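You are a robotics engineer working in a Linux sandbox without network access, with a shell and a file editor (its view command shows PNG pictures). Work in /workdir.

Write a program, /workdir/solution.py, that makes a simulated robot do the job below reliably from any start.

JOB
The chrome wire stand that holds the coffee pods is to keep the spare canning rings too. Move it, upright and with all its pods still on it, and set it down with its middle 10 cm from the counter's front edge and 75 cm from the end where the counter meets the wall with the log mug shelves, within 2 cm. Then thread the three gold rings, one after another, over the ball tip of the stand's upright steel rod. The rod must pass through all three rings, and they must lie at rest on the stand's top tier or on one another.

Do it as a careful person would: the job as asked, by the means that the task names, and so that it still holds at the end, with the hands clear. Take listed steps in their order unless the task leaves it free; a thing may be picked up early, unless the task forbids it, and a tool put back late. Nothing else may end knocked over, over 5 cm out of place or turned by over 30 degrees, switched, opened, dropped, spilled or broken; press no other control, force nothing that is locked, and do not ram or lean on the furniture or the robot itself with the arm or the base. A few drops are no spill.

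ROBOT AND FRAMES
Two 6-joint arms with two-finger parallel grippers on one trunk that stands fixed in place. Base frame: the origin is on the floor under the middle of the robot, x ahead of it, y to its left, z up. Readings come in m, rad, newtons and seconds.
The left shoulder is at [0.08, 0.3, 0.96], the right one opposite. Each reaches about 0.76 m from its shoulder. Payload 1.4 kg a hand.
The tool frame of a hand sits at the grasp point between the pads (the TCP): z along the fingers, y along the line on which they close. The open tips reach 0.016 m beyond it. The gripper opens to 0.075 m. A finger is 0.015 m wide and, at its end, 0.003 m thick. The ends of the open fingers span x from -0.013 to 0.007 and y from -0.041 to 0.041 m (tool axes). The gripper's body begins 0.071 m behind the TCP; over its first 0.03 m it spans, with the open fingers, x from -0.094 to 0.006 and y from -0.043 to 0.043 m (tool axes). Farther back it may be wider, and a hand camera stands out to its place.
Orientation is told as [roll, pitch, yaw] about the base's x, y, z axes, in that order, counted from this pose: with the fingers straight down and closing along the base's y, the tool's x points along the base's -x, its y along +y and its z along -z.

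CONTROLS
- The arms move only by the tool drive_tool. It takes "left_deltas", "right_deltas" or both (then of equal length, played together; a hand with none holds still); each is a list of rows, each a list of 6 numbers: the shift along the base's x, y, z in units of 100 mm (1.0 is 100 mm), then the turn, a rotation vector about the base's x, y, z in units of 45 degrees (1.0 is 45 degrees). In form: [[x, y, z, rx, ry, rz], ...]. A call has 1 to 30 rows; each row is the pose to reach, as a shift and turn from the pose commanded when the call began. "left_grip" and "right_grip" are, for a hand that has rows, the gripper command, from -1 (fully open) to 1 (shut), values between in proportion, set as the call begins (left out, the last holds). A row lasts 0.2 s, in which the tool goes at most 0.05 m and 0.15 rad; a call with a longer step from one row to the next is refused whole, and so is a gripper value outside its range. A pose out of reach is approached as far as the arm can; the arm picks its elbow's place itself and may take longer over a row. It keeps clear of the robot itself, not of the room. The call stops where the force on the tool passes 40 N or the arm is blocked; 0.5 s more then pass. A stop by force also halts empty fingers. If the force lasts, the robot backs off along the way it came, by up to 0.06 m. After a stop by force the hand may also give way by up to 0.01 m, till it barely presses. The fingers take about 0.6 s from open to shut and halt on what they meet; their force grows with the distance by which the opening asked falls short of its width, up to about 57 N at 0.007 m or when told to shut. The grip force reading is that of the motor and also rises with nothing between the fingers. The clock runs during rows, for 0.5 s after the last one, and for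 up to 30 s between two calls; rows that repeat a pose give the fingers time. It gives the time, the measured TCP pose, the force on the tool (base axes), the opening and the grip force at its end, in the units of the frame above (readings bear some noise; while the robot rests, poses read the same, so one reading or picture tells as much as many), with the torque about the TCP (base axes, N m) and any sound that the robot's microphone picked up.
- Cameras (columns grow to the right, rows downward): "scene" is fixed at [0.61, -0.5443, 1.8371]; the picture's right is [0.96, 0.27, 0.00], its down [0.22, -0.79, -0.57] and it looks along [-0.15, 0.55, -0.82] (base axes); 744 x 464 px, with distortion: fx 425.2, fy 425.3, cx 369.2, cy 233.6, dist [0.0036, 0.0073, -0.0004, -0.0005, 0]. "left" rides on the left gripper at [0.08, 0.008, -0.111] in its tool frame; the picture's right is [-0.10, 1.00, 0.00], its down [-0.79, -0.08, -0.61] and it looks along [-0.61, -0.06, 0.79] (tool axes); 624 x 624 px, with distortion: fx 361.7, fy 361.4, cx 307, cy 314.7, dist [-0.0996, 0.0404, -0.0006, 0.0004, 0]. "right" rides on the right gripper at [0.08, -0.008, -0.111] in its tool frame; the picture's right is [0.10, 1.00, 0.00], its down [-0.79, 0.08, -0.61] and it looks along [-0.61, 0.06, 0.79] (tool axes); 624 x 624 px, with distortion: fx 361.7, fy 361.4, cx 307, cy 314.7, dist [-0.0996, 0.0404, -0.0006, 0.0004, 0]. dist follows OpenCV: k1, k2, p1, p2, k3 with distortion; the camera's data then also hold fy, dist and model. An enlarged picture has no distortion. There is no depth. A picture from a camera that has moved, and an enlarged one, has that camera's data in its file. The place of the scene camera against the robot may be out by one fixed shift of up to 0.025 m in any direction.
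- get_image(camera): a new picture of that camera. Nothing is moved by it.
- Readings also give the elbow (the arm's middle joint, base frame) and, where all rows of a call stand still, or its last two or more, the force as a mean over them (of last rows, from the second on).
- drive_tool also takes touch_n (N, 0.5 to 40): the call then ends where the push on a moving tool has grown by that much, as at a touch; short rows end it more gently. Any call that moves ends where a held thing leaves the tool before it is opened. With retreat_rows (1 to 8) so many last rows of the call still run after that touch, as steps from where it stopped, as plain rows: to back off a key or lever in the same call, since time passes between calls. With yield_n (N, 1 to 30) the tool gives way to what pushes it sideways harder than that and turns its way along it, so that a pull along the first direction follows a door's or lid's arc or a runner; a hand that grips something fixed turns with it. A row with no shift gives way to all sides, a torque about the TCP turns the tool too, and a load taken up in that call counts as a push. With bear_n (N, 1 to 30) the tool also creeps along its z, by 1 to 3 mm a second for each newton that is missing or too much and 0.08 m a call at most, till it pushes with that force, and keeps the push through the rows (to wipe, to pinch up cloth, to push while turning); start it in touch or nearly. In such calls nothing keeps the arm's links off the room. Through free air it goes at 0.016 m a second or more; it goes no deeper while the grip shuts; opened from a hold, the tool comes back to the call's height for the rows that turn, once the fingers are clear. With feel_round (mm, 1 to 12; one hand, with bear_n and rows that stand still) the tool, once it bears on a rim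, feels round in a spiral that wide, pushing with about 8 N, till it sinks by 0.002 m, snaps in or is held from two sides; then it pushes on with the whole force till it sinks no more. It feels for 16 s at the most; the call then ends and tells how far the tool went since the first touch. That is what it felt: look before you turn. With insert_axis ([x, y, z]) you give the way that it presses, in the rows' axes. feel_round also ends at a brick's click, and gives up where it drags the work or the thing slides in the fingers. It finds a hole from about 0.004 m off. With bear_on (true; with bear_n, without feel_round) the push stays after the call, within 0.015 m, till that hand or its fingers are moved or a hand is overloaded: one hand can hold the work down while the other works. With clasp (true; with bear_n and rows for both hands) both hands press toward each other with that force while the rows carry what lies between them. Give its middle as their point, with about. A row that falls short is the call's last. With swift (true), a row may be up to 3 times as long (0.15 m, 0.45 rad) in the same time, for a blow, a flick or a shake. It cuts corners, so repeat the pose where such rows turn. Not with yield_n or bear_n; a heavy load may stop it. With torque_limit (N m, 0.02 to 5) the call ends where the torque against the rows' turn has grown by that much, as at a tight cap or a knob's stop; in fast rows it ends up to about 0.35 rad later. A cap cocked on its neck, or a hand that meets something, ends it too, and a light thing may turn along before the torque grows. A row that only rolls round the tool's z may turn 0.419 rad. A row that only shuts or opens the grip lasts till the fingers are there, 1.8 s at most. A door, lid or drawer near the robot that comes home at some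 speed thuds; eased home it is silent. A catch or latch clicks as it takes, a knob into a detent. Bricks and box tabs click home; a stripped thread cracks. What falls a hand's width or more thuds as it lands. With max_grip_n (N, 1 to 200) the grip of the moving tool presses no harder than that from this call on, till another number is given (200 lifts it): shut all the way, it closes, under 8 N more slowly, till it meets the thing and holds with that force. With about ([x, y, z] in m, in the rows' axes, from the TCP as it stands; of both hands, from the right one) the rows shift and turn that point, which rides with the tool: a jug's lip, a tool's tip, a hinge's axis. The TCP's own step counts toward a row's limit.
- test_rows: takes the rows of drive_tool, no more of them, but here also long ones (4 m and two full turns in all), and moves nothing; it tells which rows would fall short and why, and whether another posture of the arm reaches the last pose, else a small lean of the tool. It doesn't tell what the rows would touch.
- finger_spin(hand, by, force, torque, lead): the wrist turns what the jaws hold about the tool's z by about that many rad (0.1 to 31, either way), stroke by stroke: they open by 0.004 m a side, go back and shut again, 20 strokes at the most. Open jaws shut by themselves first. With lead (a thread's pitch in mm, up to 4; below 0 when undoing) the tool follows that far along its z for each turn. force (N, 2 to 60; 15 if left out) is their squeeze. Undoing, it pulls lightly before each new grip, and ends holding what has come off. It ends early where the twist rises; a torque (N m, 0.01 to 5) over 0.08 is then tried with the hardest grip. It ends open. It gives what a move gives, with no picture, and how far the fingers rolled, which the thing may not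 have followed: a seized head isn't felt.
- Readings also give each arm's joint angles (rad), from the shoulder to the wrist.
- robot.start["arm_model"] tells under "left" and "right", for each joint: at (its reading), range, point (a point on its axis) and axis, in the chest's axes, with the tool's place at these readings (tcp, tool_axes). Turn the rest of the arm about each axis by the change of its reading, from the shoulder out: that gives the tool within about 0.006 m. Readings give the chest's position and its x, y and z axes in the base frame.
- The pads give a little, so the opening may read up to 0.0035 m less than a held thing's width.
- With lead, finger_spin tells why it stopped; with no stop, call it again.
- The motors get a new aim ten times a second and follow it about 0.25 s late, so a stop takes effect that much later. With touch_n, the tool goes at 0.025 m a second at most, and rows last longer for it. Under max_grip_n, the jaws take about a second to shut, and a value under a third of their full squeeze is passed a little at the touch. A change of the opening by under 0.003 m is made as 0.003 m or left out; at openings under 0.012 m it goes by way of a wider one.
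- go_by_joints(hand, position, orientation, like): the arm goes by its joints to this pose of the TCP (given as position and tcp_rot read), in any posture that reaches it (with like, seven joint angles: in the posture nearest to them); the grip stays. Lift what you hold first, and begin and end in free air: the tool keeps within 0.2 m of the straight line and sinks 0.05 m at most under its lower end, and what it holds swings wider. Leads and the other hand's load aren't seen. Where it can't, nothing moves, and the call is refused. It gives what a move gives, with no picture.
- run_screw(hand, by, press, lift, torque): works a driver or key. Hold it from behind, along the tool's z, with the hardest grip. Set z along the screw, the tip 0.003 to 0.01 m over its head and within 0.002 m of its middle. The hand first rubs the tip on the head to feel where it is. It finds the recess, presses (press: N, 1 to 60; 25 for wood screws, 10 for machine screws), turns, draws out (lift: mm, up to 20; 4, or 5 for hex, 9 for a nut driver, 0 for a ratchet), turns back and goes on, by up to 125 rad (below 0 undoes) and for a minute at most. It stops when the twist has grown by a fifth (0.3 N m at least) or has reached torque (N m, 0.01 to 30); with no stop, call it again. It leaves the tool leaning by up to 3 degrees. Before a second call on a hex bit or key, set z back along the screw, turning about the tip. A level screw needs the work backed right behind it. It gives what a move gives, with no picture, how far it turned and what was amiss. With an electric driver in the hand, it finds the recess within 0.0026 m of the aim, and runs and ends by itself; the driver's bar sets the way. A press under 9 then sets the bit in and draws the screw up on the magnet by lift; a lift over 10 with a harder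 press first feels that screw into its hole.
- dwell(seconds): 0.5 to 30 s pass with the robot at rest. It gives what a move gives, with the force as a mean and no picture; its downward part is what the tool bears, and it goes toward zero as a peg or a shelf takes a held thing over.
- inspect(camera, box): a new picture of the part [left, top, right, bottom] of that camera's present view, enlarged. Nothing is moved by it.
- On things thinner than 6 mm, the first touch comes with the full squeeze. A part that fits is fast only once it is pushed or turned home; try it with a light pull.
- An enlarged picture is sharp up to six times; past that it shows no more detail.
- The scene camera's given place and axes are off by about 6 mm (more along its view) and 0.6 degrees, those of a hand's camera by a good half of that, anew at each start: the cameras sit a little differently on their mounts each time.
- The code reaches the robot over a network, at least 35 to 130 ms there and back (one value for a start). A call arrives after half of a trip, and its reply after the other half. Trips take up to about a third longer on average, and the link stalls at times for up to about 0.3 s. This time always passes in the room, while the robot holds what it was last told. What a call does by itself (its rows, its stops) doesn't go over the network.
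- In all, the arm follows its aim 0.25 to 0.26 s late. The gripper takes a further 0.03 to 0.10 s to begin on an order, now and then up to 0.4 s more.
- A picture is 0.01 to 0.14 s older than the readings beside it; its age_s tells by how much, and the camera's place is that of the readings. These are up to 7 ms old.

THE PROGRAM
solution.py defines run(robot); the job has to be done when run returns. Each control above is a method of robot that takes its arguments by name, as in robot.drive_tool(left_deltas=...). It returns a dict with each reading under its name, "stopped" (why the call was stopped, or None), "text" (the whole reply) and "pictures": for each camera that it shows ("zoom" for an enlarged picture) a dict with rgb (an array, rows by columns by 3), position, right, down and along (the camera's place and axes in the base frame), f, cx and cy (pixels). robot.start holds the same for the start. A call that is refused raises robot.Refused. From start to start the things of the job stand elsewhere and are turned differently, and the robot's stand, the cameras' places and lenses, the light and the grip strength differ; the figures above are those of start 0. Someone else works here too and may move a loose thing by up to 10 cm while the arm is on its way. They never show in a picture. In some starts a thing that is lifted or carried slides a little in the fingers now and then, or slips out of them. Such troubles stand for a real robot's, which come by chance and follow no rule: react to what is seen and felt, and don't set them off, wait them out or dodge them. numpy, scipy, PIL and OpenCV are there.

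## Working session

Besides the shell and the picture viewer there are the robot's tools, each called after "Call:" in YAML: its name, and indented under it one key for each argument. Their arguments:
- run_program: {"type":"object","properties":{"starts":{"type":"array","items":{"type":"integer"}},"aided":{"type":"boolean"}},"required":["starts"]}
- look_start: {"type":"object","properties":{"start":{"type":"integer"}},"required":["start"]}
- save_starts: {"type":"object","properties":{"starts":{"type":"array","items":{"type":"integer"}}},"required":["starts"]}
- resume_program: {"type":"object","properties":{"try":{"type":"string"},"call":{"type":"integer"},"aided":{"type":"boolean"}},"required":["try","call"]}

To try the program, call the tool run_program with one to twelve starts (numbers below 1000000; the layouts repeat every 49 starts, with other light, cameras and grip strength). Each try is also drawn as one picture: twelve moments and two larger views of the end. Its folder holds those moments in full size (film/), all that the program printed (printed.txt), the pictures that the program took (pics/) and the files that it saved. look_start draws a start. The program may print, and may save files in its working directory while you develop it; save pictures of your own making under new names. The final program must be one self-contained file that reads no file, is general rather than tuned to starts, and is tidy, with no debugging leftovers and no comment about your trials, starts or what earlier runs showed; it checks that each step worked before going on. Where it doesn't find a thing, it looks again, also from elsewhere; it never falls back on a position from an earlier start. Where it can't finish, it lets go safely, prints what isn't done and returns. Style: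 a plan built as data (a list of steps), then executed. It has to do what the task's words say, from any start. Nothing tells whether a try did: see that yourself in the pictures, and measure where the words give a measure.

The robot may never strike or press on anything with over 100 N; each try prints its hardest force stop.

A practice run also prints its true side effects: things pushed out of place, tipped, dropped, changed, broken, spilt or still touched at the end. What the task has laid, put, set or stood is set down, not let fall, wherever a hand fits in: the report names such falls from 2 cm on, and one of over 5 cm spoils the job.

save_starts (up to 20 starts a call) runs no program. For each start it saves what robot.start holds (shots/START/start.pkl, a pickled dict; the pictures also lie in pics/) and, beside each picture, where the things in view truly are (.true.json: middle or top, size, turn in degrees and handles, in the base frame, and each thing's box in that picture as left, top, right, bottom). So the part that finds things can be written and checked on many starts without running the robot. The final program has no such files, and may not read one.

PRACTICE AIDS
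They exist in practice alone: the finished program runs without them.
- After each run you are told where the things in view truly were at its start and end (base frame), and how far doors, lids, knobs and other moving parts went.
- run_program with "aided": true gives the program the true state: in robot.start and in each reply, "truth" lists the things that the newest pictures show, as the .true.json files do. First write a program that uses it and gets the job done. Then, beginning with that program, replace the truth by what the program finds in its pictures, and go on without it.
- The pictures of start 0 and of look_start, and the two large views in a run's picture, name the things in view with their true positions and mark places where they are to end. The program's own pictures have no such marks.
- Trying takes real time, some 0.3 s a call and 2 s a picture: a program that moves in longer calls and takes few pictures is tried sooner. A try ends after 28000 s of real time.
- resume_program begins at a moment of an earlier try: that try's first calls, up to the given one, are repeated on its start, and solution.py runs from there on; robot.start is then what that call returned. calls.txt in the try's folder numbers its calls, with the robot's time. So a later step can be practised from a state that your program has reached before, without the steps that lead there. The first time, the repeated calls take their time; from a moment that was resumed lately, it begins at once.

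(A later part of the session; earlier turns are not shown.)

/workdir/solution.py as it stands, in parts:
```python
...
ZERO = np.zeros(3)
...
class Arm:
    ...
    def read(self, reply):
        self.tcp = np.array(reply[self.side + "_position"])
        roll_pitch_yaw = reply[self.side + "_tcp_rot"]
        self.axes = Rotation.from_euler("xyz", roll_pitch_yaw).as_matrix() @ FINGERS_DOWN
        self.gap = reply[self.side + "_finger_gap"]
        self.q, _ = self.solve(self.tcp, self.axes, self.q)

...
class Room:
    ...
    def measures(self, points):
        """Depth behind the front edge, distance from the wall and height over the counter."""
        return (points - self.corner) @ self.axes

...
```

```bash
cd /workdir; cat dev/src/e_job.py
```

```text
# ---------------------------------------------------------------------------- grasps

STAND_GRIP_HEIGHT, STAND_LIFT, STAND_WEIGHT = 0.203, 0.030, 4.8
RING_GAP, RING_TILT, RING_LIFT = 0.04, 45, 0.032
OVER_BALL = BALL_HEIGHT + BALL_RADIUS + 0.034
STAND_MATCH, RING_MATCH, HELD_MATCH = 0.32, 0.42, 0.3
LOOKOUT_SWINGS = (-35, 0, 25)

StandGrasp = namedtuple("StandGrasp", "arm tilt yaw")
RingGrasp = namedtuple("RingGrasp", "arm side yaw")   # side: +1 pinches the ring's left wall, -1 its right one


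def at_rod(stand, grasp, back):
    """The level hand, this far short of the rod under the ball. From afar it looks down on the stand."""
    grip = stand.place + STAND_GRIP_HEIGHT * stand.axes[:, 2] - back * heading(grasp.yaw)
    return Spot(grip, 45, grasp.yaw) if back > 0.15 else Spot(grip, grasp.tilt, grasp.yaw, 2)


def at_wall_of(ring, grasp, above):
    """The hand this far above the pinch on a ring's wall, where the fingertips all but touch the counter."""
    shift = grasp.side * 0.0335 * heading(grasp.yaw + 90) - 0.008 * heading(grasp.yaw) + (0.0065 + above) * UP
    return Spot(ring.place + shift, RING_TILT, grasp.yaw, 4 + 100 * above)


def way_to_ring(ring, grasp):
    hover = at_wall_of(ring, grasp, 0.04)
    gate = Spot(hover.point + 0.05 * UP - 0.12 * heading(grasp.yaw), 35, grasp.yaw)
    return [grasp.arm.ready, gate, hover]


def in_hand_at(spot, thing):
    """How a thing would lie in a hand that takes it at a spot."""
    axes = hand_axes(spot.tilt, spot.yaw)
    return thing._replace(place=(thing.place - spot.point) @ axes, axes=axes.T @ thing.axes)


def lean_of(thing):
    return float(np.degrees(np.arccos(min(thing.axes[2, 2], 1.0))))


def upright(place):
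    return Sighting(place, LEVEL, 1.0)


def rested(thing, eye, z, middle):
    """A thing seen from afar, slid along the line of sight to the height z if it seems to stand flat there."""
    if lean_of(thing) > 4 or abs(thing.place[2] - z) > 0.012:
        return thing
    sight = thing.place + middle * UP - eye
    return thing._replace(place=thing.place + sight * (z - thing.place[2]) / sight[2], axes=LEVEL)


# ---------------------------------------------------------------------------- job

class Job:
    """The actions of the plan and their checks."""

    def __init__(self, robot):
        self.left, self.right = self.arms = Arm(robot, "left"), Arm(robot, "right")
        self.scene = Camera(robot, "scene")
        self.room = Room()
        self.levelled = self.lined_up = False
        self.held = {}   # arm: the thing in its hand, in the tool frame
        self.pods = 0

    # Finding things.

    def search(self, find):
        """Let find use the scene camera, then the hands' cameras from several places, until it succeeds."""
        if find(self.scene):
            return True
        for arm in self.arms:
            lookouts = [Spot(at_height(arm.base + 0.25 * heading(swing), 1.12), 20, swing) for swing in LOOKOUT_SWINGS]
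            arm.go(arm.ready)
            found = any(arm.try_go(spot) and (find(self.scene) or find(arm.camera)) for spot in lookouts)
            arm.go(arm.ready, arm.home)
            if found:
                return True
        return False

    def see_stand(self, camera):
        """The stand as a camera sees it: near its last place, or else anywhere along the counter."""
        areas = [(np.array([0.65, y, COUNTER_Z]), 0.2) for y in (0.45, 0.15, -0.15, -0.45)]
        lean = 0.06 if camera.arm else 0.02
        if self.room.stand:
            areas.insert(0, (self.room.stand.place, 0.05))
        for middle, spread in areas:
            view = camera.look(middle + 0.125 * UP, spread + 0.1)
            seen = locate(view, stand_outline, middle, np.array([spread, spread, 0.02]), lean)
            if seen.score < STAND_MATCH:
                seen = locate(view, stand_outline, middle, np.array([spread, spread, 0.02]), 0.2)
            if seen.score > 0.8 * STAND_MATCH and spread > 0.1:
                view = camera.look(seen.place + 0.125 * UP, 0.15)
                seen = locate(view, stand_outline, seen.place, np.full(3, 0.015), 0.03, seen.axes)
            if seen.score > STAND_MATCH:
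                return seen, view
        return None, None

    def see_rings(self, camera, whole):
        found = []
        for place in ring_candidates(whole):
            view = camera.look(place, 0.07)
            seen = locate(view, ring_outline, place, np.array([0.025, 0.025, 0.025]), 0.06 if camera.arm else 0.02)
            golden = ring_evidence(view, seen.place[None])[0]
            if seen.score > RING_MATCH and golden > 0.6 and all(apart(seen.place, o.place) > 0.04 for o in found):
                found.append(seen)
            if len(found) == RING_COUNT - len(self.room.stack):
                break
        return found

    def find_stand(self):
        def find(camera):
            seen, view = self.see_stand(camera)
            if seen:
                self.room.stand = rested(seen, view.eye, COUNTER_Z, 0.125)
                self.pods = count_pods(view, seen)
            return seen is not None

        if not self.search(find):
            raise Trouble("the stand is nowhere to be seen")
        return self.room.stand

    def survey(self):
        """Look anew where the stand, the canister and the loose rings are."""
        room = self.room
        room.rings = []

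        def find(camera):
            whole = camera.look()
            if camera is self.scene:
                seen = locate(whole, canister_outline, np.array([0.7, 0.05, COUNTER_Z]), np.array([0.2, 0.25, 0.005]))
                room.canister = seen if seen.score > 0.45 else room.canister
            for seen in self.see_rings(camera, whole):
                ring = rested(seen, whole.eye, COUNTER_Z + RING_HEIGHT / 2, 0)
                if all(apart(ring.place, other.place) > 0.05 for other in room.rings):
                    room.rings.append(ring)
            return len(room.rings) + len(room.stack) >= RING_COUNT

        self.find_stand()
        self.search(find)

    def level_scene_camera(self):
        """Tell the counter's plane by the seeming sizes of the things on it."""
        stand, _ = self.see_stand(self.scene)
        things = [(ring, COUNTER_Z + RING_HEIGHT / 2) for ring in self.see_rings(self.scene, self.scene.look())]
        things += [(stand, COUNTER_Z)] * (2 if stand else 0)
        if not things:
            raise Trouble("the scene camera shows neither the stand nor a ring")
        self.scene.level(*zip(*things))
        self.room.stand, self.levelled = stand, True

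    def see_corner(self, camera):
        """Measure where the front edge meets the wall, and keep the clearest measurement."""
        edge = find_front_edge(self.scene.look()) or find_front_edge(camera.look())
        if edge is None:
            return False
        along = unit(edge[0] - edge[1])
        near = edge[1] - 0.1 * along
        corner, score = find_wall(camera.look(near + 0.13 * np.cross(UP, along), 0.2), near, along)
        if score > self.room.corner_score:
            self.room.corner, self.room.corner_score = corner, score
            self.room.axes = np.c_[np.cross(UP, along), along, UP]
        return self.room.corner is not None

    def find_corner(self):
        self.search(self.see_corner)

    def sight(self, arm, outline, thing, size, spread, least, lean=0.06):
        """A thing at rest as a hand sees it. Its known height and lean tell how the hand truly lies."""
        middle = thing.place + (0.125 * UP if outline is stand_outline else ZERO)
        view = arm.camera.look(middle, size + spread)
        seen = locate(view, outline, thing.place, np.array([spread, spread, min(spread, 0.02)]), lean, thing.axes)
        if seen.score < least or outline is ring_outline and ring_evidence(view, seen.place[None])[0] < 0.55:
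            raise Trouble(f"the {arm.side} hand does not see the thing where it was")
        if np.linalg.norm(np.cross(seen.axes[:, 2], thing.axes[:, 2])) > 0.14 or abs(seen.place - thing.place)[2] > 0.035:
            raise Trouble(f"the thing before the {arm.side} hand does not lie as it did")
        seen_in_hand = arm.into_hand(seen)
        arm.align(seen.axes[:, 2], thing.axes[:, 2])
        arm.drop += (arm.out_of_hand(seen_in_hand).place - thing.place)[2]
        return thing._replace(place=arm.out_of_hand(seen_in_hand).place, score=seen.score)

    def line_up(self):
        """Shift the scene camera so that it agrees with a hand's camera on where the stand is."""
        stand = self.find_stand()
        arm = min(self.arms, key=lambda arm: apart(arm.base, stand.place))
        arm.go(arm.ready, at_rod(stand, StandGrasp(arm, 45, arm.bearing(stand.place) + 15), 0.22))
        by_hand = self.sight(arm, stand_outline, stand, 0.13, 0.08, STAND_MATCH)
        by_scene, view = self.see_stand(self.scene)
        shift = (by_hand.place - (rested(by_scene, view.eye, COUNTER_Z, 0.125) if by_scene else stand).place) * [1, 1, 0]
        if np.linalg.norm(shift) > 0.06:
            raise Trouble("the cameras disagree on where the stand is")
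        self.scene.eye = self.scene.eye + shift
        self.room.corner = self.room.corner + shift
        self.room.stand, self.lined_up = by_hand, True
        self.withdraw(arm)

    # Getting out of the way.

    def draw_back(self):
        for arm in self.arms:
            now = arm.spot()
            arm.go(now._replace(point=np.array([min(now.point[0], 0.35), now.point[1], 0.97])), arm.home)

    def hands_clear(self):
        return all(np.linalg.norm(arm.spot().point - arm.home.point) < 0.04 for arm in self.arms)

    def withdraw(self, arm):
        """Take an empty hand home, backwards or over whatever is in the way."""
        now = arm.spot()
        if np.linalg.norm(now.point - arm.home.point) < 0.04:
            return
        back = -np.clip(apart(now.point, arm.base) - 0.3, 0, 0.14) * heading(now.yaw)
        ways = [[moved(now, rise * UP), moved(now, rise * UP + back), arm.ready, arm.home] for rise in (0, 0.03, 0.1, 0.2)
                if now.point[2] + rise > COUNTER_Z + 0.04]
        way = safest(ways, lambda way: self.room.risk(arm, [now, *way], arm.gap))[0] if self.room.corner is not None else None
        arm.go(*(way or ways[0]), load=0)

    def let_go(self):
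        """Set down whatever a hand still holds, and take both hands home."""
        for arm in self.arms:
            outline, held = self.held.pop(arm, (None, None))
            if held is None or arm.gap < 0.002:
                arm.load = 0.0
            elif outline is stand_outline:
                self.lower_stand(arm, held, at_height(arm.spot(held.place).point, COUNTER_Z))
                arm.set_gap(FULL_GAP)
            else:
                self.put_ring_aside(arm, held)
            self.withdraw(arm)

    # Moving the stand.

    def way_with_stand(self, grasp, held, start, target):
        """The safest way for the stand's foot, just over the counter, and its risk."""
        room, arm = self.room, grasp.arm
        (depth, here), (_, there) = room.measures(start)[:2], room.measures(target)[:2]
        lead = np.clip(there - here, -0.2, 0.2) / 2

        def way(lane, first):
            places = [room.on_counter(lane, here + first), room.on_counter(lane, there - lead), target]
            return [Spot(at_height(place, COUNTER_Z + STAND_LIFT), grasp.tilt, arm.bearing(place) + 5, 3) for place in places]

        lifted = Spot(at_height(start, COUNTER_Z + STAND_LIFT), grasp.tilt, grasp.yaw, 3)
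        ways = [way(lane, first) for lane in (0.085, 0.06, 0.13) for first in (lead, lead / 3)]
        return safest(ways, lambda way: room.risk(arm, [lifted, *way], 0.008, room.stand, held, STAND_SPHERES), 0.6)

    def plan_stand(self):
        """A grasp and where it takes the stand: to the goal, or within the other arm's reach of it."""
        room, stand = self.room, self.room.stand
        arms = sorted(self.arms, key=lambda arm: apart(arm.base, stand.place))
        grasps = [StandGrasp(arm, tilt, arm.bearing(stand.place) + swing)
                  for arm in arms for tilt in (85, 91) for swing in (10, 20, 0, 30, -10)]
        halfway = [room.on_counter(depth, FROM_WALL - short) for short in (0.1, 0.15, 0.2, 0.25) for depth in (0.09, 0.15)]
        for target in [room.goal, *(place for place in halfway if self.is_free(place, BASE_RADIUS))]:
            def risk(grasp):
                way = [grasp.arm.ready, *(at_rod(stand, grasp, back) for back in (0.2, 0.12, 0))]
                value = room.risk(grasp.arm, way, FULL_GAP, stand)
                if value < np.inf:
                    value += self.way_with_stand(grasp, in_hand_at(way[-1], stand), stand.place, target)[1]
                return value

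            grasp, _ = safest(grasps, risk, 0.7)
            if grasp:
                return grasp, target
        raise Trouble("there is no clear way for the stand")

    def take_stand(self, grasp):
        """Close in on the rod, looking at each stage, and shut the fingers on it."""
        arm, room = grasp.arm, self.room
        arm.set_gap(FULL_GAP)
        arm.go(arm.ready, at_rod(room.stand, grasp, 0.2))
        for back in (0.12, 0.06, 0, 0, 0):
            before = room.stand
            room.stand = self.sight(arm, stand_outline, before, 0.13, 0.03, STAND_MATCH)
            if apart(room.stand.place, before.place) > 0.03:
                raise Trouble("the stand has been moved")
            spot = at_rod(room.stand, grasp, back)
            if np.linalg.norm(spot.point - arm.spot().point) < 0.004:
                break
            arm.go(spot, stride=0.03 if back else 0.015, within=0.01 if back else 0.003)
        held = arm.into_hand(room.stand)
        arm.set_gap(0)
        if not 0.004 < arm.gap < 0.012:
            arm.set_gap(FULL_GAP)
            raise Trouble("the fingers did not close on the rod")
        held = held._replace(place=held.place - [0, (held.place + STAND_GRIP_HEIGHT * held.axes[:, 2])[1], 0])
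        self.held[arm] = (stand_outline, held)
        return held

    def see_held_stand(self, arm):
        """Check that the stand still hangs in the hand, and tell how. The hand's skew takes up its lean."""
        held = self.held[arm][1]
        if arm.gap < 0.004:
            raise Trouble("the stand has slipped out of the fingers")
        guess = arm.out_of_hand(held)
        for camera in (self.scene, arm.camera):
            view = camera.look(guess.place + 0.125 * UP, 0.17)
            for lean in (0.04, 0.2):
                seen = locate(view, stand_outline, guess.place, np.full(3, 0.02 + 0.1 * lean), lean, guess.axes)
                if seen.score > STAND_MATCH:
                    arm.align(guess.axes[:, 2], seen.axes[:, 2])
                    self.held[arm] = (stand_outline, arm.into_hand(seen))
                    return self.held[arm][1]
        raise Trouble("the stand is not to be seen in the hand")

    def lower_stand(self, arm, held, place):
< truncated lines 307-341 >
...(arm))
            if not tries_left or apart(landed.place, target) < 0.007 and landed.place[2] < COUNTER_Z + 0.008:
                break
            arm.go(over, rider=self.held[arm][1].place, stride=0.006, load=load)
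        arm.set_gap(FULL_GAP)
        del self.held[arm]
        self.room.stand = upright(at_height(landed.place, COUNTER_Z))

    def is_free(self, place, radius, without=None):
        others = [(ring, RING_RADIUS) for ring in self.room.rings] + [(self.room.canister, CANISTER_RADIUS)]
        return all(apart(place, thing.place) > radius + size + 0.008
                   for thing, size in others if thing is not None and thing is not without)

    def move_stand(self):
        room = self.room
        self.survey()
        in_the_way = [ring for ring in room.rings if apart(ring.place, room.goal) < BASE_RADIUS + RING_RADIUS + 0.006]
        if in_the_way:
            return self.shift_ring(in_the_way[0])
        grasp, target = self.plan_stand()
        arm = grasp.arm
        held = self.take_stand(grasp)
        way, _ = self.way_with_stand(grasp, held, room.stand.place, target)
        if way is None:
            raise Trouble("there is no clear way for the stand")
        skew = arm.skew
        try:
            self.carry_stand(grasp, way)
            self.place_stand(grasp, target)
        finally:
            arm.skew = skew
        self.withdraw(arm)
        self.see_corner(self.scene)

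    def stand_in_place(self):
        stand = self.find_stand()
        return apart(stand.place, self.room.goal) < (0.016 if self.room.stack else 0.009) and lean_of(stand) < 3

    # Taking and shifting rings.

    def ring_grasps(self, arm, ring):
        """Grasps in order of liking: square on, and by the wall that faces away from the stand."""
        away = 1 if arm.bearing(ring.place) > arm.bearing(self.room.stand.place) else -1
        return [RingGrasp(arm, side, arm.bearing(ring.place) + 3 * side + swing)
                for swing in (0, -12, 12, -24, 24, -36, 36, -48, 48) for side in (away, -away)]

    def pick_risk(self, ring, grasp):
        return self.room.risk(grasp.arm, [*way_to_ring(ring, grasp), at_wall_of(ring, grasp, 0)], RING_GAP, ring)

    def way_to_rod(self, ring, grasp, held):
        """The safest way for a lifted ring to above the ball, low for as long as can be, and its risk."""
        arm, stand = grasp.arm, self.room.stand.place
        bearing = arm.bearing(stand)
        lifted = Spot(ring.place + RING_LIFT * UP, RING_TILT, grasp.yaw)
        above = Spot(stand + OVER_BALL * UP, RING_TILT, bearing + 4 * grasp.side)
        flank = 1 if arm.bearing(ring.place) > bearing else -1
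        beside = [stand + far * heading(bearing + flank * swing) for far in (0.16, 0.2) for swing in (75, 90)]
        rises = [Spot(at_height(place, lifted.point[2]), RING_TILT, arm.bearing(place) + 3 * grasp.side) for place in beside]
        ways = [[rise, rise._replace(point=at_height(rise.point, above.point[2])), above] for rise in [*rises, lifted]]
        return safest(ways, lambda way: self.room.risk(arm, [lifted, *way], 0.005, ring, held, RING_SPHERES), 0.4)

    def plan_threading(self, ring):
        """The right hand's safest grasp for threading a ring, and its risk."""
        def risk(grasp):
            value = self.pick_risk(ring, grasp)
            if value < np.inf:
                value += self.way_to_rod(ring, grasp, in_hand_at(at_wall_of(ring, grasp, 0), ring))[1]
            return value

        return safest(self.ring_grasps(self.right, ring), risk, 0.45)

    def way_with_ring(self, ring, grasp, held, place):
        """The safest way for a lifted ring down to a place on the counter, and its risk."""
        room, arm = self.room, grasp.arm
        lifted = Spot(ring.place + RING_LIFT * UP, RING_TILT, grasp.yaw)
        front = room.on_counter(0.07, room.measures(ring.place + place)[1] / 2 + room.measures(ZERO)[1] / 2)
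        ways = []
        for swing in (0, -15, 15):
            down = Spot(place, RING_TILT, arm.bearing(place) + 3 * grasp.side + swing, 4)
            over = moved(down, RING_LIFT * UP)._replace(leeway=10)
            ways += [[over, down], [over._replace(point=at_height(front, over.point[2])), over, down]]
        return safest(ways, lambda way: room.risk(arm, [lifted, *way], RING_GAP, ring, held, RING_SPHERES), 0.5)

    def handy_places(self, ring):
        """Free places beside the goal from which the right hand can thread a ring, the nearest first."""
        room = self.room
        places = [room.on_counter(depth, FROM_WALL + aside) + RING_HEIGHT / 2 * UP
                  for aside in (-0.19, -0.23, -0.16, 0.19, 0.24) for depth in (0.08, 0.12, 0.06)]
        return [place for place in places if self.is_free(place, RING_RADIUS + 0.02, ring) and apart(place, ring.place) > 0.03]

    def take_ring(self, ring, grasp):
        """Hover over the ring until it is seen to lie right, pinch its wall and lift it."""
        arm, room = grasp.arm, self.room
        arm.set_gap(RING_GAP)
        arm.go(*way_to_ring(ring, grasp))
        seen = ring
        for _ in range(4):
            seen = self.sight(arm, ring_outline, seen, 0.06, 0.03, RING_MATCH)
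            if apart(seen.place, ring.place) > 0.03:
                raise Trouble("the ring has been moved")
            hover = at_wall_of(seen, grasp, 0.025)
            if np.linalg.norm(hover.point - arm.spot().point) < 0.006:
                break
            arm.go(hover, stride=0.015, within=0.004)
        arm.go(at_wall_of(seen, grasp, 0), stride=0.007, within=0.004)
        held = arm.into_hand(seen)
        arm.set_gap(0)
        if not 0.002 < arm.gap < 0.014:
            arm.set_gap(RING_GAP)
            raise Trouble("the fingers did not close on the ring's wall")
        self.held[arm] = (ring_outline, held._replace(place=held.place * [1, 0, 1] - [0, grasp.side * 0.0335, 0]))
        room.rings = [other for other in room.rings if other is not ring]
        arm.go(moved(arm.spot(), RING_LIFT * UP), stride=0.011)
        return self.see_held_ring(arm)

    def see_held_ring(self, arm):
        """Check that the ring is still in the hand, and tell how it lies there."""
        if arm.gap < 0.002:
            raise Trouble("the ring has slipped out of the fingers")
        guess = arm.out_of_hand(self.held[arm][1])
        view = arm.camera.look(guess.place, 0.07)
        fits = [locate(view, ring_outline, guess.place, np.full(3, spread), lean, guess.axes)
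                for spread, lean in ((0.004, 0.06), (0.012, 0.3))]
        seen = fits[1] if fits[1].score > fits[0].score + 0.08 else fits[0]
        if seen.score < HELD_MATCH:
            raise Trouble("the ring is not to be seen in the hand")
        self.held[arm] = (ring_outline, arm.into_hand(seen))
        return self.held[arm][1]

    def lay_ring(self, arm, held, spot):
        """Lower the held ring until it lies at a spot, and lift the opened fingers off it."""
        pitch = np.degrees(np.arctan2(held.axes[2, 2], -held.axes[0, 2]))
        flat = spot._replace(tilt=np.clip(90 + pitch, 30, 48), leeway=20)
        arm.try_go(moved(flat, 0.012 * UP), moved(flat, -0.002 * UP), rider=held.place, stride=0.005)
        self.held.pop(arm, None)
        arm.set_gap(0.02)
        now = arm.spot()
        arm.go(moved(now, 0.025 * UP), moved(now, 0.04 * UP - 0.05 * heading(now.yaw)), stride=0.009)

    def put_ring_aside(self, arm, held):
        """Lay the held ring on a free place of the counter, or on the stack if it is on the rod."""
        room, now = self.room, arm.spot(held.place)
        if apart(now.point, room.stand.place) < RING_HOLE and now.point[2] < COUNTER_Z + BALL_HEIGHT:
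            return self.lay_ring(arm, held, now._replace(point=self.next_seat()))
        places = [at_height(now.point, COUNTER_Z + RING_HEIGHT / 2), *self.handy_places(upright(now.point))]
        ways = [[Spot(at_height(place, z), RING_TILT, arm.bearing(place)) for z in (now.point[2], place[2] + 0.02)]
                for place in places if room.measures(place)[0] > 0.05 and self.is_free(place, RING_RADIUS)]
        way = safest(ways, lambda way: room.risk(arm, [now, *way], 0.02, None, held, RING_SPHERES), 1.0)[0] or ways[-1]
        arm.go(*way, rider=held.place, stride=0.02)
        self.lay_ring(arm, held, moved(way[-1], -0.02 * UP))

    def shift_ring(self, ring):
        """Lay a ring where the right hand can thread it from."""
        room = self.room
        others, room.rings = room.rings, [other for other in room.rings if other is not ring]
        places = self.handy_places(ring)
        grasps = [grasp for arm in self.arms for grasp in self.ring_grasps(arm, ring)]
        best, _ = safest(places, lambda place: self.plan_threading(upright(place))[1], 0.6)
        room.rings = others
        for place in places if best is None else [best, *places]:
            def risk(grasp):
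                value = self.pick_risk(ring, grasp)
                if value < np.inf:
                    value += self.way_with_ring(ring, grasp, in_hand_at(at_wall_of(ring, grasp, 0), ring), place)[1]
                return value

            grasp, _ = safest(grasps, risk, 0.55)
            if grasp:
                break
        else:
            raise Trouble("neither hand has a clear way to a ring")
        arm = grasp.arm
        way, _ = self.way_with_ring(ring, grasp, in_hand_at(at_wall_of(ring, grasp, 0), ring), place)
        held = self.take_ring(ring, grasp)
        arm.go(*way[:-1], rider=held.place, stride=0.02)
        self.lay_ring(arm, self.see_held_ring(arm), way[-1])
        room.rings.append(upright(place))
        self.withdraw(arm)

    # Threading.

    def next_seat(self):
        """Where the next ring's middle is to come to rest: on the tier, or squarely on the last ring."""
        room = self.room
        if not room.stack:
            return room.stand.place + (TIER_HEIGHT + RING_HEIGHT / 2) * UP
        last = room.stack[-1]
        share = min(1.0, 0.008 / (apart(last, ZERO) + 1e-9))
        return room.stand.place + last * [share, share, 1] + RING_HEIGHT * UP

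    def look_at_stack(self):
        """Let the right hand see the stand, and note a ring that has come to lie round its rod."""
        arm, room = self.right, self.room
        bearing = arm.bearing(room.stand.place)
        lookout = Spot(room.stand.place - 0.14 * heading(bearing) + 0.25 * UP, 42, bearing)
        arm.set_gap(FULL_GAP)
        arm.go(*([arm.ready] if self.hands_clear() else []), lookout)
        room.stand = self.sight(arm, stand_outline, room.stand, 0.12, 0.04, STAND_MATCH)
        view = arm.camera.look(self.next_seat(), 0.085)
        seen = locate(view, ring_outline, self.next_seat() - 0.005 * UP, np.array([0.025, 0.025, 0.012]), 0.15)
        place = seen.place - room.stand.place
        higher = seen.place[2] > self.next_seat()[2] - RING_HEIGHT / 2
        if seen.score > RING_MATCH and higher and apart(place, ZERO) < RING_HOLE and is_golden(view, seen):
            room.stack.append(place)

    def thread(self, ring, grasp):
        arm, room = grasp.arm, self.room
        way, _ = self.way_to_rod(ring, grasp, in_hand_at(at_wall_of(ring, grasp, 0), ring))
        held = self.take_ring(ring, grasp)
        arm.go(way[0], rider=held.place, stride=0.02)
        held = self.see_held_ring(arm)
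        arm.go(*way[1:], rider=held.place, stride=0.025)
        above = way[-1]
        for _ in range(3):
            held = self.see_held_ring(arm)
            room.stand = self.sight(arm, stand_outline, room.stand, 0.2, 0.02, STAND_MATCH, lean=0)
            above = above._replace(point=room.stand.place + OVER_BALL * UP)
            if apart(arm.spot(held.place).point, above.point) < 0.006:
                break
            arm.go(above, rider=held.place, stride=0.012, within=0.003)
        else:
            raise Trouble("the ring will not stay over the ball")
        through = above._replace(point=at_height(above.point, self.next_seat()[2] + 0.02))
        arm.go(above, through, rider=held.place, stride=0.012)
        held = self.see_held_ring(arm)
        room.stand = self.sight(arm, stand_outline, room.stand, 0.2, 0.015, STAND_MATCH, lean=0.03)
        if np.linalg.norm(arm.spot(held.place).point - at_height(room.stand.place, through.point[2])) > 0.02:
            raise Trouble("the ring has not gone down over the rod")
        self.lay_ring(arm, held, through._replace(point=self.next_seat()))
        self.look_at_stack()
        self.withdraw(arm)

    def thread_next_ring(self):
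        room = self.room
        self.survey()
        if len(room.rings) + len(room.stack) < RING_COUNT:
            count = len(room.stack)
            self.look_at_stack()
            self.withdraw(self.right)
            if len(room.stack) > count:
                return
        if not room.rings:
            raise Trouble("no loose ring is to be seen")
        rings = sorted(room.rings, key=lambda ring: apart(ring.place, room.stand.place))
        for ring in rings:
            grasp, risk = self.plan_threading(ring)
            if risk < 1.2:
                return self.thread(ring, grasp)
        self.shift_ring(rings[0])


# ---------------------------------------------------------------------------- plan

Step = namedtuple("Step", "what action check tries")

PLAN = [
    Step("draw the hands back", Job.draw_back, Job.hands_clear, 2),
    Step("level the scene camera", Job.level_scene_camera, lambda job: job.levelled, 2),
    Step("find where the counter's front edge meets the wall", Job.find_corner, lambda job: job.room.corner is not None, 2),
    Step("line the scene camera up with the arms", Job.line_up, lambda job: job.lined_up, 3),
    Step("set the stand down at its new place", Job.move_stand, Job.stand_in_place, 8),
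    *(Step(f"thread ring {number}", Job.thread_next_ring, lambda job, number=number: len(job.room.stack) >= number, 8)
      for number in range(1, RING_COUNT + 1)),
    Step("leave the stand at its new place", Job.move_stand, Job.stand_in_place, 0),
    Step("leave the hands clear", Job.let_go, Job.hands_clear, 2),
]


def carry_out(job, step, refused):
    """Repeat a step until its check holds. False if it does not."""
    for tries_left in range(step.tries, -1, -1):
        try:
            if step.check(job):
                return True
            if tries_left:
                step.action(job)
        except (Trouble, refused) as trouble:
            print(f"{step.what}: {trouble}")
            try:
                job.let_go()
            except (Trouble, refused) as further:
                print(f"letting go: {further}")
    return False


def run(robot):
    job = Job(robot)
    for number, step in enumerate(PLAN):
        if not carry_out(job, step, robot.Refused):
            print("Not done:", "; ".join(later.what for later in PLAN[number:-1]))
            return
    print("Done: the stand is at its new place with the three rings on its rod.")
```

```bash
cd /workdir; cat dev/src/dbg.py; cat dev/mont.py
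```

```text
class Spy:
    def __init__(s, robot):
        s.r = robot; s.start = robot.start; s.Refused = robot.Refused; s.log = []; s.n = 0; s.out = open('trace.txt', 'w')
        s.state = {k: v for k, v in robot.start.items() if k not in ('pictures', 'truth', 'text')}
        s.truth = robot.start.get('truth'); s.known = {}
        s.log.append(dict(cam='start', state=dict(s.state), truth=s.truth, pics={c: {k: v for k, v in p.items() if k != 'rgb'} for c, p in robot.start['pictures'].items()}))
        s.state.pop('arm_model')
    def say(s, *a): print(*a, file=s.out, flush=True)
    def where(s):
        import sys
        f = sys._getframe(); n = []
        while f:
            if isinstance(f.f_locals.get('self'), Job) and f.f_code.co_name[0] != '<': n.append(f.f_code.co_name)
            f = f.f_back
        return n
    def __getattr__(s, name):
        def call(**kw):
            r = getattr(s.r, name)(**kw); s.n += 1; w = s.where() or ['']
            s.state.update({k: v for k, v in r.items() if k not in ('pictures', 'truth', 'text')})
            if r.get('pictures'):
                s.truth = r.get('truth')
                p = dict(list(r['pictures'].values())[0]); p['rgb'] = cv2.imencode('.webp', p['rgb'][:, :, ::-1], [cv2.IMWRITE_WEBP_QUALITY, 95])[1]
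                s.log.append(dict(cam=kw['camera'], box=kw.get('box'), tag='<'.join(w[:2]), pic=p, truth=s.truth, state=dict(s.state), call=s.n, extra={'marks': [], 'fits': []}))
                tr = [(o['name'][:5], o['centre'], o['tilt']) for o in s.truth or [] if o['name'] in ('pod stand', 'canning ring')]
                new = [t for t in tr if str(t) not in s.known]
                s.known.update({str(t): 1 for t in tr})
                s.say(f"[{s.n}] PIC {len(s.log)-1} {kw['camera']} {s.log[-1]['tag']}", new or '')
            elif name == 'drive_tool':
                h = 'left' if 'left_deltas' in kw else 'right'
                extra = [l for l in r['text'].split('\n') if not l.startswith(('left_', 'right_', 'chest', 'time', 'left joints', 'right joints'))]
                a = Rotation.from_euler('xyz', r[h + '_tcp_rot']).as_matrix() @ FINGERS_DOWN
                s.say(f"[{s.n}] t={r['time_s']} {w[0]} {h[0]} n={len(kw[h+'_deltas'])} {(np.array(r[h+'_position'])*1000).round().astype(int)} t{np.degrees(np.arctan2(-a[2,0],-a[2,2])):.0f} y{np.degrees(np.arctan2(-a[0,1],a[1,1])):.0f} g{r[h+'_finger_gap']*1000:.1f} F{np.round(r[h+'_contact_force']).astype(int)}", ('STOP ' + r['stopped']) if r['stopped'] else '', extra or '')
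            return r
        return call


_locate = locate
def locate(view, outline, guess, spread, lean=0.0, axes=LEVEL, slack=0.03):
    s = _locate(view, outline, guess, spread, lean, axes, slack); e = SPY.log[-1]
    e['extra']['marks'].append((view.project(placed(outline, view, s.place, s.axes)[0]).astype(np.float32), (255, 255, 0) if not e['extra']['marks'] else (255, 0, 255)))
    e['extra']['fits'].append((outline.__name__, guess, spread, lean, axes, tuple(s))); e['extra']['pose'] = (view.eye, view.axes)
    name = {'stand_outline': 'pod stand', 'ring_outline': 'canning ring', 'canister_outline': 'creamer canister'}[outline.__name__]
    c = s.place + (0 if name == 'canning ring' else 0.125 * s.axes[:, 2])
    T = [np.array(o['centre']) for o in SPY.truth or [] if o['name'] == name]
    err = ((c - min(T, key=lambda q: np.linalg.norm(q - c))) * 1000).round().astype(int) if T else ''
    SPY.say(f"     {outline.__name__[:5]} {s.score:.2f} {(s.place*1000).round().astype(int)} d{((s.place-guess)*1000).round().astype(int)} lean{np.degrees(s.axes[:2,2]).round(1)} err{err}")
    return s


_find_wall = find_wall
def find_wall(view, near, along):
    r = _find_wall(view, near, along); SPY.say('     WALL', (r[0] * 1000).round(), along.round(3), round(r[1], 2)); SPY.log[-1]['extra']['pose'] = (view.eye, view.axes)
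    SPY.log[-1]['extra']['marks'].append((view.project(np.vstack([line(r[0] + TRIM_DEPTH * along + z * UP, r[0] + TRIM_DEPTH * along + z * UP + .26 * np.cross(UP, along), 30) for z in TRIM_HEIGHTS] + [line(r[0], r[0] + .4 * along, 40)])[:, :3]), (255, 255, 0)))
    return r


_count_pods = count_pods
def count_pods(view, stand):
    n = _count_pods(view, stand); SPY.say('     PODS', n); return n


_run = run
def run(robot):
    import pickle, builtins, time
    global SPY, print
    SPY = Spy(robot); t0 = time.process_time()
    def print(*a, **k):
        builtins.print(*a, **k)
        if 'file' not in k: SPY.say('!!!', *a)
    np.set_printoptions(precision=4, suppress=True, linewidth=200)
    try: _run(SPY)
    finally:
        SPY.say('END calls', SPY.n, 'pics', len(SPY.log), 'cpu', round(time.process_time() - t0))
        pickle.dump(SPY.log, open('log.pkl', 'wb'))
import sys,pickle,cv2,numpy as np
L=pickle.load(open(sys.argv[1]+'/log.pkl','rb')); idx=[int(a) for a in sys.argv[3:]]; n=int(sys.argv[2])
S=min(1500//n,624)
ims=[]
for i in idx:
    im=L[i]['pic']['rgb']
    im=cv2.imdecode(im,1) if im.ndim<3 else im[:,:,::-1]
    im=np.ascontiguousarray(im)
    for uv,col in L[i].get('extra',{}).get('marks',[]):
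        for q in uv:
            if abs(q).max()<5000: cv2.circle(im,(int(round(q[0])),int(round(q[1]))),1,col,-1)
    h,w=im.shape[:2]
    if w>h: im=im[:,(w-h)//2:(w+h)//2] if L[i]['box'] is not None and L[i]['box'][2]-L[i]['box'][0]<600 else np.vstack([im,np.zeros((w-h,w,3),np.uint8)])
    if L[i]['cam']!='scene': im=im[::-1,::-1]
    im=cv2.resize(np.ascontiguousarray(im),(S,S),interpolation=cv2.INTER_AREA); cv2.putText(im,f"{i} {L[i]['tag']}",(5,18),0,0.6,(0,255,255),2); ims.append(im)
while len(ims)%n: ims.append(ims[0]*0)
cv2.imwrite('/workdir/dev/m.png',np.vstack([np.hstack(ims[k:k+n]) for k in range(0,len(ims),n)]))
```

```bash
cd /workdir; sed -n 300,345p dev/src/e_job.py; cat dev/src/build.sh; cat dev/src/x_aided.py
```

```text
                if seen.score > STAND_MATCH:
                    arm.align(guess.axes[:, 2], seen.axes[:, 2])
                    self.held[arm] = (stand_outline, arm.into_hand(seen))
                    return self.held[arm][1]
        raise Trouble("the stand is not to be seen in the hand")

    def lower_stand(self, arm, held, place):
        """Bring the stand's foot to the counter, then let the counter take its weight."""
        now = arm.spot(held.place)
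        arm.try_go(now._replace(point=place + 0.003 * UP), rider=held.place, stride=0.006)
        arm.try_go(now._replace(point=place - 0.005 * UP), rider=held.place, stride=0.0015, load=0)
        arm.load = 0.0

    def carry_stand(self, grasp, spots):
        """Lift the stand and carry it through the spots, minding its height and lean at each."""
        arm = grasp.arm
        foot = self.held[arm][1].place
        now = arm.spot(foot)
        lifted = now._replace(point=at_height(now.point, COUNTER_Z + STAND_LIFT + 0.005))
        arm.go(lifted, rider=foot, stride=0.008, load=STAND_WEIGHT)
        for _ in range(2):
            if arm.gap > 0.004 and abs(arm.spot(foot).point - lifted.point)[2] > 0.006:
                arm.go(lifted, rider=foot, load=arm.weigh(lifted, foot))
        for spot in spots:
            foot = self.see_held_stand(arm).place
            now = arm.spot(foot)
            level = Spot(at_height(now.point, spot.point[2]), spot.tilt, now.yaw)
            arm.go(level, spot._replace(leeway=10), rider=foot, stride=0.015)

    def place_stand(self, grasp, target):
        """Set the held stand down on the target, lifting it again if it lands askew."""
        arm = grasp.arm
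        over = Spot(target + 0.02 * UP, grasp.tilt, arm.spot().yaw)
        for tries_left in (2, 1, 0):
            for _ in range(3):
                held = self.see_held_stand(arm)
                if np.linalg.norm((arm.out_of_hand(held).place - over.point) * [1, 1, 0.5]) < 0.004:
                    break
                arm.go(over, rider=held.place, stride=0.008, within=0.003)
            load = arm.load
            self.lower_stand(arm, held, target)
            landed = arm.out_of_hand(self.see_held_stand(arm))
            if not tries_left or apart(landed.place, target) < 0.007 and landed.place[2] < COUNTER_Z + 0.008:
                break
            arm.go(over, rider=self.held[arm][1].place, stride=0.006, load=load)
        arm.set_gap(FULL_GAP)
cd /workdir/dev/src; cat a_head.py b_vision.py c_arm.py d_room.py e_job.py > ../final.py; cat ../final.py dbg.py > ../../solution.py; python3 -c "import ast;ast.parse(open('/workdir/solution.py').read())"
def camera_axes(p):
    return Rotation.from_matrix(np.transpose([p["right"], p["down"], p["along"]])).as_matrix()

def run(robot):
    L,R=Arm(robot,'left'),Arm(robot,'right')
    def shoot(cam,P,half,tag):
        robot.tag=tag; p=robot.start['pictures'][cam]; H,W=p['rgb'].shape[:2]
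        if cam=='scene': eye,ax=p['position'],camera_axes(p)
        else: a=L if cam=='left' else R; eye,ax=a.tcp+a.axes@a.camera_place,a.axes@a.camera_axes
        if P is None: box=[0,0,W,H]
        else:
            c=(P-eye)@ax; u=p['f']*c[0]/c[2]+p['cx']; v=p['f']*c[1]/c[2]+p['cy']; h=p['f']*half/c[2]
            box=[int(np.clip(u-h,0,W-60)),int(np.clip(v-h,0,H-60)),int(np.clip(u+h,60,W)),int(np.clip(v+h,60,H))]
        robot.inspect(camera=cam,box=box)
    def things(n): return [np.array(o['centre']) for o in robot.truth if o['name']==n]
    def stand(): return at_height(things('pod stand')[0],COUNTER_Z)
    def park(a):
        s=a.spot(); b=a.bearing(s.point)
        a.go(Spot(at_height(a.base+0.3*heading(b),max(1.02,s.point[2])),40,b),Spot(at_height(a.base+[0.21,0,0],1.0),15,0))
    lv=things('back door lever')
    off=lv[0]-[.298,.631,.98] if lv else things('coffee cabinet right drawer')[0]-[0.667,-0.274,0.742]
    G=np.array([.54,-.2,.91])+off; S=stand(); rings=things('canning ring')
    for a in(L,R):
        s=a.spot(); a.go(s._replace(point=np.array([min(s.point[0],.37),s.point[1],0.98])),Spot(at_height(a.base+[0.21,0,0],1.0),15,0))
    shoot('scene',None,0,'full'); shoot('scene',np.array([.65,.35,1.02]),.28,'area'); shoot('scene',S+.125*UP,.16,'stand')
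    for P in rings: shoot('scene',P,.085,'ring')
    shoot('scene',off+[.55,.53,.91],.15,'corner'); shoot('scene',G,.25,'edge')
    yaw=L.bearing(S)+(20 if S[1]-off[1]>0.39 else 5); u=heading(yaw)
    L.go(Spot(S-0.2*u+0.19*UP,45,yaw)); shoot('left',S+.125*UP,.2,'look')
    S=stand()
    L.go(Spot(S-0.06*u+0.203*UP,85,yaw),within=.003); shoot('left',None,0,'pre')
    S=stand()
    L.go(Spot(S-0.06*u+0.203*UP,85,yaw),Spot(S+0.203*UP,85,yaw),stride=.015,within=.003); shoot('left',None,0,'at')
    L.set_gap(0); g=L.spot()
    up=g._replace(point=g.point+.038*UP)
    L.go(up,stride=.008,load=4.5)
    for k in range(2):
        e=up.point[2]-L.tcp[2]; c=L.give(L.q)@L.forward(L.q)[3][2]; print('zerr',e,'compliance',c,'tilt',L.spot().tilt-g.tilt)
        if abs(e)>.005: L.go(up,load=L.load+.7*e/c); print('load',L.load)
    shoot('left',None,0,'lifted'); shoot('scene',S+.15*UP,.18,'lifted')
    d=g.point-S; m=at_height([G[0],S[1]-.1],up.point[2]); e=at_height(G,up.point[2])
    if not L.go(Spot(m,g.tilt,L.bearing(m)+5),Spot(e,g.tilt,L.bearing(e)+5),stride=.015): shoot('scene',None,0,'lost'); return
    shoot('scene',G+.15*UP,.18,'over'); print('ERR',L.tcp-e,L.spot())
    s=Spot(at_height(G,g.point[2]),g.tilt,L.bearing(e)+5)
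    L.go(s._replace(point=s.point+.012*UP),stride=.008); shoot('scene',G+.125*UP,.18,'low')
    L.go(s,stride=.003,load=0); shoot('scene',G+.125*UP,.18,'down'); shoot('left',None,0,'down')
    L.set_gap(FULL_GAP); s=L.spot(); L.go(s._replace(point=s.point-.11*heading(s.yaw)),stride=.02); park(L)
    shoot('scene',G+.125*UP,.16,'placed'); S=stand()
    b=R.bearing(S); R.go(Spot(S-0.2*heading(b)+0.2*UP,45,b)); shoot('right',S+.125*UP,.2,'look'); park(R)
    WALL=0.034
    def pick(a,P,side):
        a.set_gap(0.04); yaw=a.bearing(P+side*WALL*heading(a.bearing(P)+90)); 
        for k in range(3):
            g=at_height(P,0.930)+side*WALL*heading(yaw+90)-0.008*heading(yaw)
            a.go(Spot(at_height(a.base+.28*heading(yaw),1.02),35,yaw),Spot(g+.08*UP-.05*heading(yaw),42,yaw)); shoot(a.side,P,.13,'ringfar')
            a.go(Spot(g+.035*UP,45,yaw),within=.003); shoot(a.side,P,.08,'ringpre')
            Q=min(things('canning ring'),key=lambda q:apart(q,P))
            if apart(P,Q)<.005: break
            P=Q; print('MOVED')
        a.go(Spot(g,45,yaw),stride=.008,within=.002); shoot(a.side,P,.07,'ringat')
        a.set_gap(0); s=a.spot(); a.go(s._replace(point=s.point+.035*UP),stride=.012); shoot(a.side,P+.035*UP,.07,'held')
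        Q=min(things('canning ring'),key=lambda q:apart(q,P))
        return a.true_axes.T@(Q-a.tcp), a.spot().tilt
    def held(a,rider): 
        c=a.spot(rider).point; return min(things('canning ring'),key=lambda q:np.linalg.norm(q-c))
    for n in range(3):
        shoot('scene',None,0,'full')
        P=min([q for q in things('canning ring') if q[2]<.95],key=lambda q:q[1]); side=1 if P[1]>S[1] else -1
        if apart(P,R.base)>.59 or (side>0 and R.bearing(P)-b<15):
            rider,t=pick(L,P,1); T=np.array([G[0]-.03,G[1]+.21,.9175]); y=L.bearing(T)+5
            if not L.go(Spot(T+.03*UP,t,y),rider=rider,stride=.02): shoot('scene',None,0,'lost'); return
            shoot('left',T+.03*UP,.07,'relay')
            L.go(Spot(T,t,y),rider=rider,stride=.006); L.set_gap(.03); s=L.spot(); L.go(s._replace(point=s.point+.05*UP),stride=.012); shoot('left',T,.08,'relayed'); park(L)
            shoot('scene',None,0,'full'); P=min(things('canning ring'),key=lambda q:apart(q,T))
        rider,t=pick(R,P,side); print('rider',rider)
        st=S+side*.17*heading(b+90); y=R.bearing(st)+side*3; top=S+.285*UP; y2=b+side*4
        if not R.go(Spot(at_height(st,.97),t,y),Spot(at_height(st,top[2]),t,y),Spot(top,t,y2),rider=rider,stride=.025,within=.004): shoot('scene',None,0,'lost'); return
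        shoot('right',None,0,'above'); e=held(R,rider)-top; print('above err',e)
        aim=S-e*[1,1,0]; rest=TIER_HEIGHT+RING_HEIGHT*(n+.5)
        R.go(Spot(aim+.285*UP,t,y2),Spot(aim+(rest+.022)*UP,t,y2),rider=rider,stride=.012,within=.003); shoot('right',None,0,'through')
        e=held(R,rider)-(S+(rest+.022)*UP); print('through err',e); aim=aim-e
        R.go(Spot(aim+(rest+.015)*UP,t,y2),Spot(aim+(rest-.002)*UP,t,y2),rider=rider,stride=.005); shoot('right',None,0,'seated')
        R.set_gap(.022); shoot('right',None,0,'opened'); s=R.spot()
        R.go(s._replace(point=s.point+.025*UP),s._replace(point=s.point+.04*UP-.05*heading(s.yaw)),stride=.008); shoot('right',None,0,'clear')
        R.set_gap(FULL_GAP); R.go(Spot(S-0.13*heading(b)+0.24*UP,45,b)); shoot('right',S+.17*UP,.13,'check'); park(R)
        shoot('scene',S+.17*UP,.12,'check')
```

```bash
cd /workdir; python3 - <<'E'
p='dev/src/e_job.py'; s=open(p).read()
s=s.replace("room.measures(ring.place + place)[1] / 2 + room.measures(ZERO)[1] / 2","room.measures((ring.place + place) / 2)[1]")
open(p,'w').write(s)
E
cp dev/src/build.sh dev/build.sh; sh dev/build.sh; wc -l solution.py
```

```text
1379 solution.py
```

Call:
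run_program:
  starts: [2]
  aided: true

```text
start 2: the program crashed; ended at 11 s after 13 calls; force stops 0; side effects: none; picture: runs/009_start2/film.png
truly, at the start (base frame, m): pod stand middle [0.638, 0.305, 1.035], turned 94.0 degrees; canning ring middle [0.531, 0.133, 0.917], turned 158.0 degrees; canning ring middle [0.601, 0.017, 0.917], turned 168.0 degrees; canning ring middle [0.587, -0.454, 0.917], turned -52.0 degrees; coffee pod middle [0.604, 0.334, 0.94], turned 94.0 degrees; coffee pod middle [0.609, 0.271, 0.94], turned 94.0 degrees; coffee pod middle [0.667, 0.339, 0.94], turned 94.0 degrees; coffee pod middle [0.672, 0.276, 0.94], turned 94.0 degrees; coffee cabinet right drawer middle [0.667, -0.274, 0.742], slid to 0.0 (shut 0.0, open 0.384); coffee cabinet left drawer middle [0.667, 0.242, 0.742], slid to 0.0 (shut 0.0, open 0.384); back door lever middle [0.298, 0.631, 0.98], turned to -0.0 degrees (shut 0.0, open 45.0); creamer canister middle [0.715, 0.03, 1.035], turned -25.0 degrees
truly, at the end (base frame, m): pod stand middle [0.638, 0.305, 1.035], turned 94.0 degrees; canning ring middle [0.531, 0.133, 0.917], turned 158.0 degrees; canning ring middle [0.601, 0.017, 0.917], turned 168.0 degrees; canning ring middle [0.587, -0.454, 0.917], turned -52.0 degrees; coffee pod middle [0.609, 0.271, 0.94], turned 94.0 degrees; coffee pod middle [0.604, 0.334, 0.94], turned 94.0 degrees; coffee pod middle [0.672, 0.276, 0.94], turned 94.0 degrees; coffee pod middle [0.667, 0.339, 0.94], turned 94.0 degrees; creamer canister middle [0.715, 0.03, 1.035], turned -25.0 degrees; mug middle [0.668, 0.469, 1.345], turned -20.0 degrees; coffee cabinet right drawer middle [0.667, -0.274, 0.742], slid to 0.0 (shut 0.0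, open 0.384); coffee cabinet left drawer middle [0.667, 0.242, 0.742], slid to 0.0 (shut 0.0, open 0.384)
truly, parts that move: coffee cabinet right drawer slides from 0 (shut) to 384 (open) mm: 0 at the start, 0 to 0 on the way, 0 at the end; coffee cabinet left drawer slides from 0 (shut) to 384 (open) mm: 0 at the start, 0 to 0 on the way, 0 at the end; back door lever turns from 0 (shut) to 45 (open) degrees: -0 at the start, -0 to -0 on the way, -0 at the end; red door curtain turns from 0 (shut) to 80 (open) degrees: 0 at the start, 0 to 0 on the way, 0 at the end; back door turns from 0 (shut) to 100 (open) degrees: 0 at the start, 0 to 0 on the way, 0 at the end
Traceback (most recent call last):
  File "solution.py", line 1376, in run
    try: _run(SPY)
         ~~~~^^^^^
  File "solution.py", line 1300, in run
    if not carry_out(job, step, robot.Refused):
           ~~~~~~~~~^^^^^^^^^^^^^^^^^^^^^^^^^^
  File "solution.py", line 1287, in carry_out
    step.action(job)
    ~~~~~~~~~~~^^^^^
  File "solution.py", line 858, in line_up
    by_hand = self.sight(arm, stand_outline, stand, 0.13, 0.08, STAND_MATCH)
  File "solution.py", line 842, in sight
    view = arm.camera.look(middle, size + spread)
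  File "solution.py", line 355, in look
    self.arm.read(reply)
    ~~~~~~~~~~~~~^^^^^^^
  File "solution.py", line 428, in read
    self.tcp = np.array(reply[self.side + "_position"])
                        ~~~~~^^^^^^^^^^^^^^^^^^^^^^^^^
KeyError: 'left_position'
```

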